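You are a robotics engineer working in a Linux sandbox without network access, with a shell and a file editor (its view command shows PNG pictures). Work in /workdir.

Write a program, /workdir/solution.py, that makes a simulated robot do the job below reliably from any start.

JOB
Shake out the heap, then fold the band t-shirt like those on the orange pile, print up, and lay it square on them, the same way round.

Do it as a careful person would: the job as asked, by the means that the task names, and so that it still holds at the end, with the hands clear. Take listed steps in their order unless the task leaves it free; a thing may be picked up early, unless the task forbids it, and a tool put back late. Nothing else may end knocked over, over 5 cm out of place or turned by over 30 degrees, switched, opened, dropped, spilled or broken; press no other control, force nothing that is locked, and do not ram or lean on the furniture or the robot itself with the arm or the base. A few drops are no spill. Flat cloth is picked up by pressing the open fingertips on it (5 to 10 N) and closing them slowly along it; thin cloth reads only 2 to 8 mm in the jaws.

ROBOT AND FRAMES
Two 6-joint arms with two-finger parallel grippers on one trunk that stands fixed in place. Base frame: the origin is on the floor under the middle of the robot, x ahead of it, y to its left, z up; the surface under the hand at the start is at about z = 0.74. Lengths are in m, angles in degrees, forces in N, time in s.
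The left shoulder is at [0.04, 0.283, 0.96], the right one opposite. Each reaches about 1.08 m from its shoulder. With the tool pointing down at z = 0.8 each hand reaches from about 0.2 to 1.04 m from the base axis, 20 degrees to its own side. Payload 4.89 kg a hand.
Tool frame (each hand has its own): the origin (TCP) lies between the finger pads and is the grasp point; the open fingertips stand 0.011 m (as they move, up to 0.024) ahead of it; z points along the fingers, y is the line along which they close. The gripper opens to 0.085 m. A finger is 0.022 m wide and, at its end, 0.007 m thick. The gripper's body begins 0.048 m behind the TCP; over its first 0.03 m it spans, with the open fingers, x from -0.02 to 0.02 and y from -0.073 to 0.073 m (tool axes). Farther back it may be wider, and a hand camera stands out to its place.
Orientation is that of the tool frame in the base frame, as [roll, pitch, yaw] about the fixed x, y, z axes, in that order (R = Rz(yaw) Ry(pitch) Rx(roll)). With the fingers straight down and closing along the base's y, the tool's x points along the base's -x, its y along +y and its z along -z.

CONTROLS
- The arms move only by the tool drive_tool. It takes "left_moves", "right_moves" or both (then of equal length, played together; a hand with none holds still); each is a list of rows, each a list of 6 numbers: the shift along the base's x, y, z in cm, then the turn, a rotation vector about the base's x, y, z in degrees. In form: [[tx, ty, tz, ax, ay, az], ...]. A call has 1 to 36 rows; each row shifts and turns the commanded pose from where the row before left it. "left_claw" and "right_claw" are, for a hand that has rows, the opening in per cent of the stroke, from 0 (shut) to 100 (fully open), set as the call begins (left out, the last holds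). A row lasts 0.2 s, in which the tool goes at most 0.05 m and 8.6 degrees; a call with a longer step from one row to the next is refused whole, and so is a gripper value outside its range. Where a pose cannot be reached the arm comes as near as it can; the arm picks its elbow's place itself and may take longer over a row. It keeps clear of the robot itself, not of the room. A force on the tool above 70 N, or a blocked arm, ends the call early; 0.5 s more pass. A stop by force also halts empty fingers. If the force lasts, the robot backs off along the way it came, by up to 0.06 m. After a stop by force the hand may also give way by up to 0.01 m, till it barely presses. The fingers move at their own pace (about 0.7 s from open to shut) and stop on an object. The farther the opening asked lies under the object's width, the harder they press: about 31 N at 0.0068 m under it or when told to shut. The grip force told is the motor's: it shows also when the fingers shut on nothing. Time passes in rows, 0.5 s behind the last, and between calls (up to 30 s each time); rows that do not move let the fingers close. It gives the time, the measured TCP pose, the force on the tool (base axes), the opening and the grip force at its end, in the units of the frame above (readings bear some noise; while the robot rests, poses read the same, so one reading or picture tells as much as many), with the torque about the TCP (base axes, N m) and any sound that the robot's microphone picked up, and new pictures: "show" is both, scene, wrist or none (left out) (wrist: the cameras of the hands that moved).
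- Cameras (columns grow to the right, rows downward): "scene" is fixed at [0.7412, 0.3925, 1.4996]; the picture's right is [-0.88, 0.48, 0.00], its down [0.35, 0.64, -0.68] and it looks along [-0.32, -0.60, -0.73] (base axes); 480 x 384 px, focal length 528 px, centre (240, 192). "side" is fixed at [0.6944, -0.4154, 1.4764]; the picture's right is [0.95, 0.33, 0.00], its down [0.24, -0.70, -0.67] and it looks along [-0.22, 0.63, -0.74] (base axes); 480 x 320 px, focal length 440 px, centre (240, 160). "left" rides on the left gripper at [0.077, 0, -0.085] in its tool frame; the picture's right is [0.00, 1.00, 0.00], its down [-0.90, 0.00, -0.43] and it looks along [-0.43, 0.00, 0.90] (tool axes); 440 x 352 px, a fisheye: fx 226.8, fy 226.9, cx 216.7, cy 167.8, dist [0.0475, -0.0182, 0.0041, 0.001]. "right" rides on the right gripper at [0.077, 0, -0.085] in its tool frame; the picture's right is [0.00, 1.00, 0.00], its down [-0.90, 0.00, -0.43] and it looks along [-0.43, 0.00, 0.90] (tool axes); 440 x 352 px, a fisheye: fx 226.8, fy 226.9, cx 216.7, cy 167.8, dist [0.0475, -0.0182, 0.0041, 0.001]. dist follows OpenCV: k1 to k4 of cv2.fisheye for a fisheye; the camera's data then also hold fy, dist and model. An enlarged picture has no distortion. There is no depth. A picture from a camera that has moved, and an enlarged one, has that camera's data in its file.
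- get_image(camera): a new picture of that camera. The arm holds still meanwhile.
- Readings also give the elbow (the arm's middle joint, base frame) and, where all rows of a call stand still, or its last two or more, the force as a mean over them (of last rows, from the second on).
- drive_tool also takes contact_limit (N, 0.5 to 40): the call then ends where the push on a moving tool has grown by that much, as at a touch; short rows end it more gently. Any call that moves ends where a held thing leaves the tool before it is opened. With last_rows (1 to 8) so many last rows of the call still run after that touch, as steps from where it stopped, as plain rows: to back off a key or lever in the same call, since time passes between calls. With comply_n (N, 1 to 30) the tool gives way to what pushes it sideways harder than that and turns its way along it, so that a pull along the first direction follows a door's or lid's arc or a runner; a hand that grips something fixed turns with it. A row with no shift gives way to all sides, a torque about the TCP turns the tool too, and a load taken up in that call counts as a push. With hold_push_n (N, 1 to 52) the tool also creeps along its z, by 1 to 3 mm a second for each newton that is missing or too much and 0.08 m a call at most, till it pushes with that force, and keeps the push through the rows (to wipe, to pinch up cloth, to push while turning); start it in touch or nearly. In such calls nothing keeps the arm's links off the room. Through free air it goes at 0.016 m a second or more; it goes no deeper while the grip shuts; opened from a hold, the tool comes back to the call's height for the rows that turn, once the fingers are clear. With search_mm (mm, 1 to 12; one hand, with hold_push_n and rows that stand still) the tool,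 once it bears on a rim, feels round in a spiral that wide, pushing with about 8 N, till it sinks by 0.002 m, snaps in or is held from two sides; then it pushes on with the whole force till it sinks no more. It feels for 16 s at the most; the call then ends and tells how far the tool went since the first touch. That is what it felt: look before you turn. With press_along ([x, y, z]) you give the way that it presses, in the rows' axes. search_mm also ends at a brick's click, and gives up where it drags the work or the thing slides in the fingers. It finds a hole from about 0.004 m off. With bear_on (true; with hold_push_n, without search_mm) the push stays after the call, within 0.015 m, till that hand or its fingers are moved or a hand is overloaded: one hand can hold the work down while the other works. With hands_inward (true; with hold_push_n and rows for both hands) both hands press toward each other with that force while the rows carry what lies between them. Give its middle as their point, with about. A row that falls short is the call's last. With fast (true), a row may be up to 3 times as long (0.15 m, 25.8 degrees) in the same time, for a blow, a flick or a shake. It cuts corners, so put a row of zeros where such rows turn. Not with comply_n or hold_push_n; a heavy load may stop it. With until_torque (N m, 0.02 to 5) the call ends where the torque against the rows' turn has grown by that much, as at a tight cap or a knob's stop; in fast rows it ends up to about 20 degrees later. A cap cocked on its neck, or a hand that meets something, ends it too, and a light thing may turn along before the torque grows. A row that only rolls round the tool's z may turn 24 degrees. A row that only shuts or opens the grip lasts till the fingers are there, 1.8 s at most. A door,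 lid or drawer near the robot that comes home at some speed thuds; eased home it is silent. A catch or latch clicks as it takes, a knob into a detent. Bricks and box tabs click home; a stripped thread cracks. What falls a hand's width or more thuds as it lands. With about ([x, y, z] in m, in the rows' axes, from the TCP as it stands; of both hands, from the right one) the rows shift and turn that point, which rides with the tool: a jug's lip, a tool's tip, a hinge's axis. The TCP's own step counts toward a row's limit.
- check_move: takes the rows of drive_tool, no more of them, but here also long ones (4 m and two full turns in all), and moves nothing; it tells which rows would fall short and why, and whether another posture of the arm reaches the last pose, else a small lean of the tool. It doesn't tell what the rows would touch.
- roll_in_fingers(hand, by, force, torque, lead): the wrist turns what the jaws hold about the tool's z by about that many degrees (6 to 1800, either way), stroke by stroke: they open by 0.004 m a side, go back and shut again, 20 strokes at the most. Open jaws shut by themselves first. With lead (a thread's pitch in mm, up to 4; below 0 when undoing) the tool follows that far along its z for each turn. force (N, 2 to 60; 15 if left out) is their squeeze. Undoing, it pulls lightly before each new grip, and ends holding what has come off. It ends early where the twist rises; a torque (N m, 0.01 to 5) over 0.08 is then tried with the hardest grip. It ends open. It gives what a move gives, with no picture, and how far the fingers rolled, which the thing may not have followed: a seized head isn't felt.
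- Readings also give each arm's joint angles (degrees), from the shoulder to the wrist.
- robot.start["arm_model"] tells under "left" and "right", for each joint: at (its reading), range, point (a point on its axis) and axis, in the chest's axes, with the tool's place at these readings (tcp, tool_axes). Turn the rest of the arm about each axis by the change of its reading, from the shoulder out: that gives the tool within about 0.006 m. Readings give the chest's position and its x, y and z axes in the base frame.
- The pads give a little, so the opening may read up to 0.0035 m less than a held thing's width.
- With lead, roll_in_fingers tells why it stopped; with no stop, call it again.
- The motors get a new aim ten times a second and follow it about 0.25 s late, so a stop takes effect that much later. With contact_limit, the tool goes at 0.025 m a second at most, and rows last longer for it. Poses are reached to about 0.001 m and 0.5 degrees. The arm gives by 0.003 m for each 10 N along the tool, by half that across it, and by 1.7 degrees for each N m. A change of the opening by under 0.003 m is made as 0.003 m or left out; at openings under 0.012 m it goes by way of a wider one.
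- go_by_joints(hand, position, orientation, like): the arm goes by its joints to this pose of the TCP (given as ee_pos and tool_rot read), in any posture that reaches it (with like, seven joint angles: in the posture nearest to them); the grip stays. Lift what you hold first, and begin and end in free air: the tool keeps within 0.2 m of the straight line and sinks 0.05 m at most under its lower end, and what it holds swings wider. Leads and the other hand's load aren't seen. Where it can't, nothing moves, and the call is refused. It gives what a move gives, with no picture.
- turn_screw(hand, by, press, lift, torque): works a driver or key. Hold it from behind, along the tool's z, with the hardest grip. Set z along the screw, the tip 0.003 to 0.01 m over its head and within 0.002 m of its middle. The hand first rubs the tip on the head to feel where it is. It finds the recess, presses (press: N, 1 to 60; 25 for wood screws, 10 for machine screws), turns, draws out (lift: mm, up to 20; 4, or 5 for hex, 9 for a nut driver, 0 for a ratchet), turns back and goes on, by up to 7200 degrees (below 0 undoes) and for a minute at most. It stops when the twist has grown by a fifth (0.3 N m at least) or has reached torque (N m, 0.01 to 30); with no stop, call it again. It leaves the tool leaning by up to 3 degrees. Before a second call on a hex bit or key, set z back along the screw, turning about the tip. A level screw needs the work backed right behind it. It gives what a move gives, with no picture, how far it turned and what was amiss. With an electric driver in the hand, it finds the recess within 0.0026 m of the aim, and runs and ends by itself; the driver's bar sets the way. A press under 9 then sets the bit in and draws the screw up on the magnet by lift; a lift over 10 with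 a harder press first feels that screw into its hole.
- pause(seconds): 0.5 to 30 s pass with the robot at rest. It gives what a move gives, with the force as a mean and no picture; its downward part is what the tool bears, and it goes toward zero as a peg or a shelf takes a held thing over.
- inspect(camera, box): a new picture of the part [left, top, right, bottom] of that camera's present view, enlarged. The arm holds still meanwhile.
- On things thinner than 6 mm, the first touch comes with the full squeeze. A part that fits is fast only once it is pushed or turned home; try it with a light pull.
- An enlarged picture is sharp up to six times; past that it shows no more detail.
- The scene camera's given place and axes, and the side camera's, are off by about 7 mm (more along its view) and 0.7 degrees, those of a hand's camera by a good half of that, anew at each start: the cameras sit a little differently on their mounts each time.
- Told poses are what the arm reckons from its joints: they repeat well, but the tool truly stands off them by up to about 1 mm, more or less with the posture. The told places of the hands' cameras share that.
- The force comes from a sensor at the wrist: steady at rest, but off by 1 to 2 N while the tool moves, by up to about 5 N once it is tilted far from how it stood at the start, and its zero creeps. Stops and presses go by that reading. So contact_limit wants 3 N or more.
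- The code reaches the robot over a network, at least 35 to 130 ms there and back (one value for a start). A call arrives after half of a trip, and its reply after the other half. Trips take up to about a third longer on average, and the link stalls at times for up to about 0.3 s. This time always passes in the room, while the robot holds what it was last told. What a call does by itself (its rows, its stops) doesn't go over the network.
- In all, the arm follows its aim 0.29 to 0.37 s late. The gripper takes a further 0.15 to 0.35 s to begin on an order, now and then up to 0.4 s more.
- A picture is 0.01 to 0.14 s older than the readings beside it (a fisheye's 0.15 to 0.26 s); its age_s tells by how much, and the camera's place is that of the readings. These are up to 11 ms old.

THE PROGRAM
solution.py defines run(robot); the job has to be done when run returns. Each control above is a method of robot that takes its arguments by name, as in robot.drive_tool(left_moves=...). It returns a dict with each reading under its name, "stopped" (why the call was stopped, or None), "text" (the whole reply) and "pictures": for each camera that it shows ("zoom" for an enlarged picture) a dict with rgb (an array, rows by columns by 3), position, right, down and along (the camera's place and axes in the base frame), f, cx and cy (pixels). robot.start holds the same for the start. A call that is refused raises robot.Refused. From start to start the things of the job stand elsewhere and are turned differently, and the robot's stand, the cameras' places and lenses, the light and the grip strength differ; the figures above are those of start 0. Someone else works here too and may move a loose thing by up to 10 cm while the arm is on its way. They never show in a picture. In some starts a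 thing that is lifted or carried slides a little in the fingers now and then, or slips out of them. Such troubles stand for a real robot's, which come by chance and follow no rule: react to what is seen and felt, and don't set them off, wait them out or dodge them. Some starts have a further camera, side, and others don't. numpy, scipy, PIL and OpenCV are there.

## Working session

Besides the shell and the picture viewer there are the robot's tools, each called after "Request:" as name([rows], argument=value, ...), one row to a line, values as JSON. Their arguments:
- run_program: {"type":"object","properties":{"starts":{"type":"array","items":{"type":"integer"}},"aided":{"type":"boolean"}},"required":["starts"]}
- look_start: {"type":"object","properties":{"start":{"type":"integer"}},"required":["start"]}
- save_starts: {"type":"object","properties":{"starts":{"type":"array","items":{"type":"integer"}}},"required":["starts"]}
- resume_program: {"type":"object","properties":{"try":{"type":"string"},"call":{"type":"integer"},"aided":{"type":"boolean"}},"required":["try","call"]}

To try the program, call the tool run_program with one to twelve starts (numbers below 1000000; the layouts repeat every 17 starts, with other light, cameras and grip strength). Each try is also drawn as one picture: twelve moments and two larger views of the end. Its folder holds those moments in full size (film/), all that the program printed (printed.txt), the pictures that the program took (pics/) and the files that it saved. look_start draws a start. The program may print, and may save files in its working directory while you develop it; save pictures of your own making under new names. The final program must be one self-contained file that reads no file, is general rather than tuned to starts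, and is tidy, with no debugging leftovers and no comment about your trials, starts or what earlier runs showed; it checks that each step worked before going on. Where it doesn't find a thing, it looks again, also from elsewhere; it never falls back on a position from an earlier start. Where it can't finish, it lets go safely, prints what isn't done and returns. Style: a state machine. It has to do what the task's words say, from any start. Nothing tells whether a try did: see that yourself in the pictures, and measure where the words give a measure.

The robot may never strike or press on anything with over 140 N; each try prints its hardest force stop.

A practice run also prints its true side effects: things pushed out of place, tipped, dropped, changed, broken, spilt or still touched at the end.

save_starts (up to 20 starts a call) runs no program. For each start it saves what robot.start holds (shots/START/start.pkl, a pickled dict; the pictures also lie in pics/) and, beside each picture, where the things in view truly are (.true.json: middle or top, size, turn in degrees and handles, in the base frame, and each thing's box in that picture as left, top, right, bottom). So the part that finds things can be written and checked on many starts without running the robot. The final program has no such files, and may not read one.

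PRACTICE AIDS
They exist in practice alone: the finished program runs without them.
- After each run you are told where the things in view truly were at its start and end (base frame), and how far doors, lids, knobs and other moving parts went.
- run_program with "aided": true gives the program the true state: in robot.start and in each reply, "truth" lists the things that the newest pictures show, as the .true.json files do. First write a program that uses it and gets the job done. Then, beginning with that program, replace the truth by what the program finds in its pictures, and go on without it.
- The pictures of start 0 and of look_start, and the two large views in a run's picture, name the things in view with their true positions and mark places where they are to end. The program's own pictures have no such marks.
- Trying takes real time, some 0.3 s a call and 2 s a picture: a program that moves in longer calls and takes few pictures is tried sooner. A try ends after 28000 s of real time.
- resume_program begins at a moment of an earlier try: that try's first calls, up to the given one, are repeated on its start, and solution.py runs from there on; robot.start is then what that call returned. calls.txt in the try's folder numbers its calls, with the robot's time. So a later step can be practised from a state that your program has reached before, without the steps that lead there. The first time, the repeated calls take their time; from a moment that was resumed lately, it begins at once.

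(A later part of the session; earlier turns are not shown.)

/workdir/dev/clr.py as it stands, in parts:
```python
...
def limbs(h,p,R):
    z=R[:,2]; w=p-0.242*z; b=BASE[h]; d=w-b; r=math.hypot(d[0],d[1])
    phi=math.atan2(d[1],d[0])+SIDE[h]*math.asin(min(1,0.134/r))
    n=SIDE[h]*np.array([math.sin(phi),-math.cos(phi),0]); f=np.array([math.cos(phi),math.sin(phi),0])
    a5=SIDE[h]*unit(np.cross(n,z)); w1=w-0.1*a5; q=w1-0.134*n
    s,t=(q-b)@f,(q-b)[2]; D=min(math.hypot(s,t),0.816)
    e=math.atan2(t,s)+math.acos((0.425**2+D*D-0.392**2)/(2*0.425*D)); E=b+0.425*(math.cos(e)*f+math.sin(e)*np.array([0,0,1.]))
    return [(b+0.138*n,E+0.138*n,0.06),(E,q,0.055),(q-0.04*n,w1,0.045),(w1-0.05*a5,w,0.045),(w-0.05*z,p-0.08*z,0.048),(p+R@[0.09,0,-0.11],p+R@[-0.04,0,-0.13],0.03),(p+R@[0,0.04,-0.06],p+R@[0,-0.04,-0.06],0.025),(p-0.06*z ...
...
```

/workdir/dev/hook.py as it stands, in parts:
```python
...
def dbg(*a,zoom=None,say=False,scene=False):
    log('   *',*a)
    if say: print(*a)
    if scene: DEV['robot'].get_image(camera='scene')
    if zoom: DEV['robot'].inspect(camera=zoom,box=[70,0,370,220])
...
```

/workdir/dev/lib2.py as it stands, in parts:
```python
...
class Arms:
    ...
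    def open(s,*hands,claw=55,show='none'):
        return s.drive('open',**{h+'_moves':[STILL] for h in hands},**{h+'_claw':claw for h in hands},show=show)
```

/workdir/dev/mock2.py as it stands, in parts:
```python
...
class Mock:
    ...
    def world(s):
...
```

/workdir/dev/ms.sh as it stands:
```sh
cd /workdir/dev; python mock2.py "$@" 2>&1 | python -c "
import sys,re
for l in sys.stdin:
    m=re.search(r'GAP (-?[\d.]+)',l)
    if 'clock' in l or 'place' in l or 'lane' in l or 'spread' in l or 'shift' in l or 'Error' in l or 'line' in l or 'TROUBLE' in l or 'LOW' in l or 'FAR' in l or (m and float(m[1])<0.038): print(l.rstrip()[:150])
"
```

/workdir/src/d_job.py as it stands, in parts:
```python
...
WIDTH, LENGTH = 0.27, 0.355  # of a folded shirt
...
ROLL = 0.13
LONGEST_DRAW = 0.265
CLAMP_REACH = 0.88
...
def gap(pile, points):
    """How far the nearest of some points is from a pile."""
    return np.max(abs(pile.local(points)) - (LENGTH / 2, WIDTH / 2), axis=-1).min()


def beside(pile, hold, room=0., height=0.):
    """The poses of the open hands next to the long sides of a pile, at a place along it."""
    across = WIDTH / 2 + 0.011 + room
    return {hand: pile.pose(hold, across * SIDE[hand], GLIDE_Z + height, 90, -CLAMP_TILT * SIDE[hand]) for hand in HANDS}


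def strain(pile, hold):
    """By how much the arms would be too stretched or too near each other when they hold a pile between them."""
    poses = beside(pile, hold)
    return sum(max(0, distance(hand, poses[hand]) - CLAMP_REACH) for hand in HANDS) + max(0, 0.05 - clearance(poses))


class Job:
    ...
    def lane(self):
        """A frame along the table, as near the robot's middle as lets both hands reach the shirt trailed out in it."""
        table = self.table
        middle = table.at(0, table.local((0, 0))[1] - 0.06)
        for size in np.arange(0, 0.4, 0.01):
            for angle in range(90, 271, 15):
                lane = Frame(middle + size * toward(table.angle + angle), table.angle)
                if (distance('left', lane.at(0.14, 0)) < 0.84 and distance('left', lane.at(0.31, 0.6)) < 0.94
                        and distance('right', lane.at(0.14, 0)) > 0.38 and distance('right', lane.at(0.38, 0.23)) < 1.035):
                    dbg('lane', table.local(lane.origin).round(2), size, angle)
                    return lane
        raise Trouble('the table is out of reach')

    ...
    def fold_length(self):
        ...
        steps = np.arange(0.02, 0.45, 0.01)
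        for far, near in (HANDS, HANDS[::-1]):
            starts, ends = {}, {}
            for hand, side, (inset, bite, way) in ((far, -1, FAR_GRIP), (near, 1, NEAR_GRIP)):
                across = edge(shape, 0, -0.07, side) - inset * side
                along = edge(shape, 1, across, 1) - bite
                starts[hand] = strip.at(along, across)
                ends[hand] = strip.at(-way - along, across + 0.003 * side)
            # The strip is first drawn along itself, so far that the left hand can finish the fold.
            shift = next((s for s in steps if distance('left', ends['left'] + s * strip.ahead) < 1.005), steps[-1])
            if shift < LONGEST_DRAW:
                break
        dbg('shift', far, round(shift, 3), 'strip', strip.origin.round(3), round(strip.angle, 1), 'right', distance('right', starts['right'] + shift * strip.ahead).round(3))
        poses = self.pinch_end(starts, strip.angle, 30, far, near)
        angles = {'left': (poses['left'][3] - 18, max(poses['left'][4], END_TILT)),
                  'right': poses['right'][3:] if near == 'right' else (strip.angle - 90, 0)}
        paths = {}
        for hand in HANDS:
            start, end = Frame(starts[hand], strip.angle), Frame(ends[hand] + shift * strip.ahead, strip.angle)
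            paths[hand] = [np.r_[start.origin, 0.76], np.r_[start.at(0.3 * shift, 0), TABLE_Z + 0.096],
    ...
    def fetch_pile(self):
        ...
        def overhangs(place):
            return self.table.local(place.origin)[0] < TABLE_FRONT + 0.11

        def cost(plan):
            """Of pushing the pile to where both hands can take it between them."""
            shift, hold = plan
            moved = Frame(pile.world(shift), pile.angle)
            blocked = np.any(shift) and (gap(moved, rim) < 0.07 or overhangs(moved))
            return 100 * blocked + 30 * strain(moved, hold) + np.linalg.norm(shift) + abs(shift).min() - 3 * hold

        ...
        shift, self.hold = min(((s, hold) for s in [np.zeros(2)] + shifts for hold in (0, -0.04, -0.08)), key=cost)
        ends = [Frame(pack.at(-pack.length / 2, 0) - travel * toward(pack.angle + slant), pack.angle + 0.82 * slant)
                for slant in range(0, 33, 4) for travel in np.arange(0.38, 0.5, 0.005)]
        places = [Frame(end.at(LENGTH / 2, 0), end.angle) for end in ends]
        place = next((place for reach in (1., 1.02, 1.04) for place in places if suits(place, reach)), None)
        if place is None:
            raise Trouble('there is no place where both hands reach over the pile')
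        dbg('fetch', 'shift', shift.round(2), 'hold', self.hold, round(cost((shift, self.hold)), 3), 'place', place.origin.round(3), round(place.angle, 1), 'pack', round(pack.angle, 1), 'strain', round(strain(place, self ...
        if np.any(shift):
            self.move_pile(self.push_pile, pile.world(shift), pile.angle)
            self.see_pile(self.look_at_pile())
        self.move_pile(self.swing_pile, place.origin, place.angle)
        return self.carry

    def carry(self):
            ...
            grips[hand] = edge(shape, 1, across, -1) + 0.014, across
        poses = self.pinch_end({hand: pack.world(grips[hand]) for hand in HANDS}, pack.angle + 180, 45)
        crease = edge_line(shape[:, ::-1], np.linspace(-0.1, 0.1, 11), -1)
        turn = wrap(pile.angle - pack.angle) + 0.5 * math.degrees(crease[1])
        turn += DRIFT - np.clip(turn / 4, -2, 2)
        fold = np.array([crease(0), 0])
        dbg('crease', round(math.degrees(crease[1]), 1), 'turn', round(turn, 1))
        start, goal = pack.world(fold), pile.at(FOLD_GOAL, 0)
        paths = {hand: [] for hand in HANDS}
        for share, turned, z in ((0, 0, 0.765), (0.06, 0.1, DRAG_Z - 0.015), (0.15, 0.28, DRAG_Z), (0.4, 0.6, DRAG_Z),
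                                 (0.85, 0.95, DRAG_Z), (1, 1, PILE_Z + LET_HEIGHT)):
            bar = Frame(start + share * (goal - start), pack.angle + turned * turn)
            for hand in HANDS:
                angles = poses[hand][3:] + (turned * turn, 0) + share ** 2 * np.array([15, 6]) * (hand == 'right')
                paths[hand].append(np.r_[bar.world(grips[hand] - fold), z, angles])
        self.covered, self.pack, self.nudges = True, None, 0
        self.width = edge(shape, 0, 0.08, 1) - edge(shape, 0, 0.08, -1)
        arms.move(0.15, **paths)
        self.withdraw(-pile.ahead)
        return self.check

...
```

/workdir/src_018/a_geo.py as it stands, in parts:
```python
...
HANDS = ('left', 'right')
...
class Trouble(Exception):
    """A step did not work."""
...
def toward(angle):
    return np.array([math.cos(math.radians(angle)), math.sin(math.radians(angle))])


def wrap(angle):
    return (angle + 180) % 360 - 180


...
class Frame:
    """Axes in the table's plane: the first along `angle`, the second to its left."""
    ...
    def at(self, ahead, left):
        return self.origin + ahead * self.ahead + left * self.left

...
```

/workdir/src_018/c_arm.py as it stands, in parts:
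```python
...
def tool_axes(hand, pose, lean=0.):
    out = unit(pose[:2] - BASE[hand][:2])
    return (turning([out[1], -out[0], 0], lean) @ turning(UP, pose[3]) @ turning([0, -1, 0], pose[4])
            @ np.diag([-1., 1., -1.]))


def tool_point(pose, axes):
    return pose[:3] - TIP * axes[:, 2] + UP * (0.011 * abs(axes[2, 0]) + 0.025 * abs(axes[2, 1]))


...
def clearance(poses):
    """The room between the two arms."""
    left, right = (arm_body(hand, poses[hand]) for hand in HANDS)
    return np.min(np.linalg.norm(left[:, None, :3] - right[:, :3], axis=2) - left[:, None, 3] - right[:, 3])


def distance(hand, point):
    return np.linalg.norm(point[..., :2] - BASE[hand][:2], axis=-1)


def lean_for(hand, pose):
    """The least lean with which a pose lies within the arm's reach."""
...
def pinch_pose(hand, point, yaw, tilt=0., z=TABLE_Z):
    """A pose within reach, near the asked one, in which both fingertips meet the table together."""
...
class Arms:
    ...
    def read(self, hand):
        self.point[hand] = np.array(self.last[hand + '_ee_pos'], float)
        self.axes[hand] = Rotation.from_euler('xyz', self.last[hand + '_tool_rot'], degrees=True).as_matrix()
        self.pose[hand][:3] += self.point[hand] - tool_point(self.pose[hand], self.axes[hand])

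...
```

```bash
cd /workdir/dev; cat > k3.py <<'E'
import numpy as np
g={}; exec(open('../src/a_geo.py').read()+open('../src/b_see.py').read()+open('../src/c_arm.py').read()+open('../src/d_job.py').read(),g); globals().update(g)
from clr import limbs,gap as G
def gp(P):
    A={h:tool_axes(h,P[h],lean_for(h,P[h])) for h in P}
    r=G(*[limbs(h,tool_point(P[h],A[h]),A[h]) for h in HANDS]); return '%.3f %d %d'%r
if __name__=='__main__':
  for far_pt,near_pt,ang in (((0.829,0.223),(0.61,0.185),99),((0.829,0.19),(0.61,0.155),99)):
    R=pinch_pose('right',np.array(far_pt),ang-90,0,0.741); print(R)
    A=tool_axes('right',R); print([ (a.round(2),b.round(2)) for a,b,r in limbs('right',tool_point(R,A),A)[2:5]])
    for skew in (-30,0,30,50):
        for tilt in (0,15,30,36):
            L=pinch_pose('left',np.array(near_pt),ang-90-skew,tilt,0.741); print(skew,tilt,L[3:],gp({'left':L,'right':R}),end=' | ')
        print()
E
python k3.py; python mock2.py 16 >/dev/null; grep fold_length log.txt | cut -c1-250
```

```text
[ 0.829  0.223  0.741  9.    30.   ]
[(array([0.73, 0.01, 0.93]), array([0.63, 0.15, 0.93])), (array([0.59, 0.12, 0.91]), array([0.7 , 0.2 , 0.98])), (array([0.67, 0.2 , 1.02]), array([0.78, 0.21, 0.84]))]
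-30 0 [39.  0.] -0.055 4 3 | -30 15 [39. 15.] -0.056 4 3 | -30 30 [39. 30.] -0.044 4 3 | -30 36 [39. 36.] -0.038 5 3 | 
0 0 [9. 0.] -0.055 4 3 | 0 15 [ 9. 15.] -0.034 4 3 | 0 30 [ 9. 30.] -0.017 5 3 | 0 36 [ 9. 36.] -0.011 5 3 | 
30 0 [-21.   0.] -0.055 4 3 | 30 15 [-21.  15.] -0.027 5 3 | 30 30 [-21.  30.] 0.000 5 3 | 30 36 [-21.  36.] 0.013 5 3 | 
50 0 [-41.   0.] -0.055 4 3 | 50 15 [-41.  15.] -0.027 5 3 | 50 30 [-41.  30.] 0.008 5 3 | 50 36 [-41.  36.] 0.023 5 3 | 
[ 0.829  0.19   0.741  9.    25.   ]
[(array([ 0.74, -0.02,  0.95]), array([0.64, 0.12, 0.95])), (array([0.6 , 0.1 , 0.93]), array([0.72, 0.17, 0.99])), (array([0.7 , 0.17, 1.03]), array([0.79, 0.18, 0.84]))]
-30 0 [39.  0.] -0.047 4 2 | -30 15 [39. 15.] -0.051 4 3 | -30 30 [39. 30.] -0.025 5 3 | -30 36 [39. 36.] -0.021 5 3 | 
0 0 [9. 0.] -0.047 4 2 | 0 15 [ 9. 15.] -0.028 4 3 | 0 30 [ 9. 30.] -0.007 5 3 | 0 36 [ 9. 36.] 0.002 5 3 | 
30 0 [-21.   0.] -0.047 4 2 | 30 15 [-21.  15.] -0.015 5 3 | 30 30 [-21.  30.] 0.010 5 3 | 30 36 [-21.  36.] 0.022 5 3 | 
50 0 [-41.   0.] -0.047 4 2 | 50 15 [-41.  15.] -0.015 5 3 | 50 30 [-41.  30.] 0.018 5 3 | 50 36 [-41.  36.] 0.033 5 3 | 
[38] fold_length/pinch_end n7 clk 72.7 (+2.2) real 0 | l [0.4362, 0.2659, 0.9061] F[0.0, 0.0, 0.0] op 0.04675 ff 0 | r [0.8215, 0.232, 0.9667] F[0.0, 0.0, 0.0] op 0.04675 ff 0 
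[39] fold_length/pinch_end/pinch n2 clk 73.9 (+1.2) real 0 | l [0.5923, 0.2047, 0.8366] F[0.0, 0.0, 0.0] op 0.04675 ff 0 | r [0.8222, 0.2326, 0.8363] F[0.0, 0.0, 0.0] op 0.04675 ff 0 GAP 0.002 (5, 3)
[40] fold_length/pinch_end/pinch n4 clk 75.5 (+1.6) real 0 | l [0.5923, 0.2048, 0.7666] F[0.0, 0.0, 0.0] op 0.04675 ff 0 | r [0.8222, 0.2326, 0.7663] F[0.0, 0.0, 0.0] op 0.04675 ff 0 GAP 0.002 (5, 3) LOW 0.774
[41] fold_length/pinch_end/pinch/claws n1 clk 76.5 (+1.0) real 0 | l [0.5923, 0.2048, 0.7666] F[0.0, 0.0, 0.0] op 0.003 ff 20 | r [0.8222, 0.2326, 0.7663] F[0.0, 0.0, 0.0] op 0.003 ff 20 GAP 0.002 (5, 3) LOW 0.774
[42] fold_length check_move ok
[43] fold_length n23 clk 81.8 (+5.3) real 0 | l [0.6831, -0.3472, 0.7896] F[0.0, 0.0, 0.0] op 0.003 ff 20 | r [0.9311, -0.3247, 0.7872] F[0.0, 0.0, 0.0] op 0.003 ff 20 GAP -0.002 (6, 3)
[44] fold_length/withdraw/release/claws n1 clk 82.8 (+1.0) real 0 | l [0.6831, -0.3472, 0.7896] F[0.0, 0.0, 0.0] op 0.0255 ff 0 | r [0.9311, -0.3247, 0.7872] F[0.0, 0.0, 0.0] op 0.0255 ff 0 GAP 0.045 (4, 0)
[45] fold_length/withdraw n3 clk 84.1 (+1.3) real 0 | l [0.6894, -0.3942, 0.8149] F[0.0, 0.0, 0.0] op 0.0255 ff 0 | r [0.9393, -0.374, 0.8122] F[0.0, 0.0, 0.0] op 0.0255 ff 0 GAP 0.033 (4, 0)
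[46] fold_length/withdraw n3 clk 85.4 (+1.3) real 0 | l [0.5685, -0.2387, 0.8956] F[0.0, 0.0, 0.0] op 0.0255 ff 0 | r [0.9393, -0.374, 0.9122] F[0.0, 0.0, 0.0] op 0.0255 ff 0 GAP 0.021 (4, 0)
```

```bash
cd /workdir; python - <<'E'
p='src/d_job.py'; s=open(p).read()
def rep(a,b,n=1):
    global s
    assert s.count(a)==n,(s.count(a),a)
    s=s.replace(a,b)
rep("LONGEST_DRAW = 0.265","LONGEST_DRAW = 0.33")
rep("distance('left', lane.at(0.31, 0.6)) < 0.94","distance('left', lane.at(0.31, 0.6)) < 0.99")
rep("distance('right', lane.at(0.14, 0)) > 0.38","distance('right', lane.at(0.14, 0)) > 0.36")
rep('''            # The strip is first drawn along itself, so far that the left hand can finish the fold.
            shift = next((s for s in steps if distance('left', ends['left'] + s * strip.ahead) < 1.005), steps[-1])
''','''            # The strip is first drawn along itself, so far that the left hand can finish the fold.
            lefts = ends['left'] + steps[:, None] * strip.ahead
            shift = min(steps[(distance('left', lefts) < 1.005) & (distance('right', lefts) > 0.42)], default=steps[-1])
''')
rep('''    """By how much the arms would be too stretched or too near each other when they hold a pile between them."""
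    poses = beside(pile, hold)
    return sum(max(0, distance(hand, poses[hand]) - CLAMP_REACH) for hand in HANDS) + max(0, 0.05 - clearance(poses))
''','''    """A measure of how stretched and how near each other the arms are when they hold a pile between them."""
    poses = beside(pile, hold)
    excess = [distance(hand, poses[hand]) - CLAMP_REACH for hand in HANDS] + [2 * (0.06 - clearance(poses))]
    return 300 * np.sum(np.maximum(excess, 0) ** 2)
''')
a=s.index("        def cost(plan):"); b=s.index("        if np.any(shift):")
s=s[:a]+'''        def push_cost(shift, hold):
            """Of pushing the pile to where both hands can take it between them."""
            moved = Frame(pile.world(shift), pile.angle)
            if np.any(shift) and (gap(moved, rim) < 0.07 or overhangs(moved)):
                return math.inf
            return strain(moved, hold) + 0.03 * np.any(shift) + np.linalg.norm(shift) + 2 * abs(shift).min()

        def place_cost(place, hold):
            reach = distance('right', place.at(0.01 - LENGTH / 2, -0.11))
            if reach > 1.04 or overhangs(place):
                return math.inf
            return strain(place, hold) + 100 * max(0, reach - 0.98) ** 2 + 0.01 * abs(wrap(place.angle - pack.angle))

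        places = []
        for slant in range(0, 33, 2):
            ends = [Frame(pack.at(-pack.length / 2, 0) - travel * toward(pack.angle + slant), pack.angle + 0.82 * slant)
                    for travel in np.arange(0.38, 0.6, 0.005)]
            middles = [Frame(end.at(LENGTH / 2, 0), end.angle) for end in ends]
            places.append(next(m for m in middles if np.linalg.norm(rim - m.origin, axis=1).min() > 0.24))
        shifts = [size * toward(slant - 90) for size in np.arange(0, 0.4, 0.02) for slant in (0, -12, 12, -24, 24)]
        plans = []
        for hold in (0, -0.04, -0.08):
            shift = min(shifts, key=lambda s: push_cost(s, hold))
            place = min(places, key=lambda p: place_cost(p, hold))
            plans.append((push_cost(shift, hold) + place_cost(place, hold) - 3 * hold, hold, shift, place))
        cost, self.hold, shift, place = min(plans)
        if cost > 3:
            raise Trouble('there is no place where both hands reach over the pile')
        dbg('fetch', 'shift', shift.round(2), 'hold', self.hold, round(cost, 2), 'place', place.origin.round(3), round(place.angle, 1), 'pack', round(pack.angle, 1), 'strain', round(strain(place, self.hold), 2), 'reach', distance('right', place.at(0.01 - LENGTH / 2, -0.11)).round(3))
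'''+s[b:]
rep('''                angles = poses[hand][3:] + (turned * turn, 0) + share ** 2 * np.array([15, 6]) * (hand == 'right')
''','''                angles = poses[hand][3:] + (turned * turn, 0) + share ** 2 * np.array(stretching[hand])
''')
rep('''        paths = {hand: [] for hand in HANDS}
        for share,''','''        paths = {hand: [] for hand in HANDS}
        stretching = {'left': (0, -poses['left'][4]), 'right': (15, 6)}  # changes of yaw and tilt on the way
        for share,''')
open(p,'w').write(s)
E
sh dev/build.sh; sh dev/ms.sh 1 16 0 2 3 4 5 6 7 8 9 10 11 12 13 14 15 | grep -v 'lane\|spread'
```

```text
fetch_pile: there is no place where both hands reach over the pile
fetch_pile: there is no place where both hands reach over the pile
fetch_pile: there is no place where both hands reach over the pile
fetch_pile: there is no place where both hands reach over the pile
fetch_pile: there is no place where both hands reach over the pile
fetch_pile: there is no place where both hands reach over the pile
fetch_pile: there is no place where both hands reach over the pile
fetch_pile: there is no place where both hands reach over the pile
fetch_pile: there is no place where both hands reach over the pile
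1 clock 191.5 cpu 1.9
    * shift right 0.37 strip [ 0.68 -0.03] 70.2 right 1.076
    * TROUBLE fetch_pile there is no place where both hands reach over the pile
    * TROUBLE fetch_pile there is no place where both hands reach over the pile
    * TROUBLE fetch_pile there is no place where both hands reach over the pile
    * TROUBLE fetch_pile there is no place where both hands reach over the pile
    * TROUBLE fetch_pile there is no place where both hands reach over the pile
    * TROUBLE fetch_pile there is no place where both hands reach over the pile
    * TROUBLE fetch_pile there is no place where both hands reach over the pile
    * TROUBLE fetch_pile there is no place where both hands reach over the pile
    * TROUBLE fetch_pile there is no place where both hands reach over the pile
16 clock 179.2 cpu 1.4
    * shift left 0.29 strip [0.712 0.25 ] 99.4 right 1.033
    * fetch shift [-0.01 -0.02] hold -0.04 0.41 place [0.573 0.406] -62.8 pack -80.9 strain 0.0 reach 0.985
    [62] fetch_pile/move_pile/swing_pi ... ff 0 GAP 0.035 (0, 4)
    [81] finish/return_pile/swing_pile ... ff 0 GAP 0.034 (0, 4)
0 clock 170.8 cpu 1.4
    * shift left 0.05 strip [0.582 0.326] 93.7 right 0.862
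    * fetch shift [ 0.   -0.06] hold 0 0.1 place [0.585 0.259] -86.0 pack -86.0 strain 0.0 reach 0.931
2 clock 179.0 cpu 1.7
    * shift left 0.19 strip [0.641 0.23 ] 93.9 right 0.922
    * fetch shift [ 0. -0.] hold 0 0.01 place [0.633 0.303] -85.8 pack -85.8 strain 0.0 reach 0.991
    [86] finish/return_pile/swing_pile ... ff 0 GAP 0.035 (0, 4)
3 clock 173.2 cpu 1.4
    * shift left 0.21 strip [0.693 0.278] 94.5 right 1.003
    * fetch shift [ 0.   -0.08] hold 0 0.25 place [0.604 0.364] -72.4 pack -85.6 strain 0.0 reach 0.99
4 clock 173.4 cpu 1.5
    * shift left 0.09 strip [0.581 0.276] 93.9 right 0.852
    * fetch shift [ 0.   -0.04] hold 0 0.07 place [0.581 0.252] -86.0 pack -86.0 strain 0.0 reach 0.922
5 clock 153.0 cpu 1.3
    * shift left 0.24 strip [0.641 0.187] 94.1 right 0.926
    * fetch shift [ 0. -0.] hold 0 0.02 place [0.622 0.31 ] -84.3 pack -86.0 strain 0.0 reach 0.988
    [73] finish/return_pile/swing_pile ... ff 0 GAP 0.036 (0, 4)
6 clock 174.6 cpu 1.5
    * shift left 0.25 strip [0.691 0.231] 94.3 right 0.997
    * fetch shift [ 0.   -0.14] hold 0 0.3 place [0.6   0.357] -72.6 pack -85.7 strain 0.0 reach 0.982
7 clock 172.4 cpu 1.6
    * shift left 0.02 strip [0.594 0.422] 93.7 right 0.924
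    * fetch shift [ 0.   -0.18] hold 0 0.24 place [0.587 0.327] -84.4 pack -86.0 strain 0.0 reach 0.988
    [59] fetch_pile/move_pile/swing_pi ... ff 0 GAP 0.036 (0, 4)
    [78] finish/return_pile/swing_pile ... ff 0 GAP 0.033 (0, 4)
8 clock 174.1 cpu 1.6
    * shift left 0.05 strip [0.641 0.376] 94.0 right 0.932
    * fetch shift [ 0.   -0.16] hold 0 0.23 place [0.634 0.31 ] -84.3 pack -86.0 strain 0.0 reach 0.993
    [78] finish/return_pile/swing_pile ... ff 0 GAP 0.035 (0, 4)
9 clock 176.8 cpu 1.6
    * shift left 0.1 strip [0.593 0.283] 94.1 right 0.868
    * fetch shift [ 0.   -0.12] hold 0 0.15 place [0.593 0.267] -86.0 pack -86.0 strain 0.0 reach 0.941
10 clock 178.1 cpu 1.6
    * shift left 0.02 strip [0.649 0.435] 94.1 right 0.963
    * fetch shift [ 0.   -0.26] hold 0 0.38 place [0.607 0.336] -77.8 pack -86.0 strain 0.0 reach 0.983
11 clock 170.9 cpu 1.4
    * shift left 0.16 strip [0.691 0.326] 94.3 right 1.004
    * fetch shift [ 0.   -0.06] hold 0 0.24 place [0.61  0.363] -72.9 pack -86.1 strain 0.0 reach 0.993
12 clock 171.9 cpu 1.5
    * shift left 0.02 strip [0.641 0.474] 94.0 right 0.992
    * fetch shift [ 0.   -0.16] hold 0 0.32 place [0.565 0.37 ] -72.4 pack -85.6 strain 0.0 reach 0.981
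    [78] finish/return_pile/swing_pile ... ff 0 GAP 0.034 (0, 4)
13 clock 175.8 cpu 1.6
    * shift left 0.02 strip [0.593 0.436] 94.1 right 0.937
    [40] fold_length n20 clk 74.8 (+4. ... ff 20 GAP 0.037 (0, 4)
    * fetch shift [ 0.   -0.22] hold 0 0.29 place [0.581 0.337] -82.7 pack -86.0 strain 0.0 reach 0.99
    [59] fetch_pile/move_pile/swing_pi ... ff 0 GAP 0.033 (0, 4)
    [77] finish/return_pile/swing_pile ... ff 0 GAP 0.037 (0, 4)
    [78] finish/return_pile/swing_pile ... ff 0 GAP 0.031 (0, 4)
14 clock 155.2 cpu 1.3
    * shift left 0.24 strip [0.641 0.186] 94.2 right 0.924
    * fetch shift [ 0. -0.] hold 0 0.02 place [0.623 0.31 ] -84.4 pack -86.0 strain 0.0 reach 0.988
    [73] finish/return_pile/swing_pile ... ff 0 GAP 0.035 (0, 4)
15 clock 176.9 cpu 1.5
    * shift left 0.1 strip [0.593 0.282] 94.1 right 0.867
    * fetch shift [ 0.   -0.14] hold 0 0.17 place [0.593 0.268] -86.0 pack -86.0 strain 0.0 reach 0.941
```

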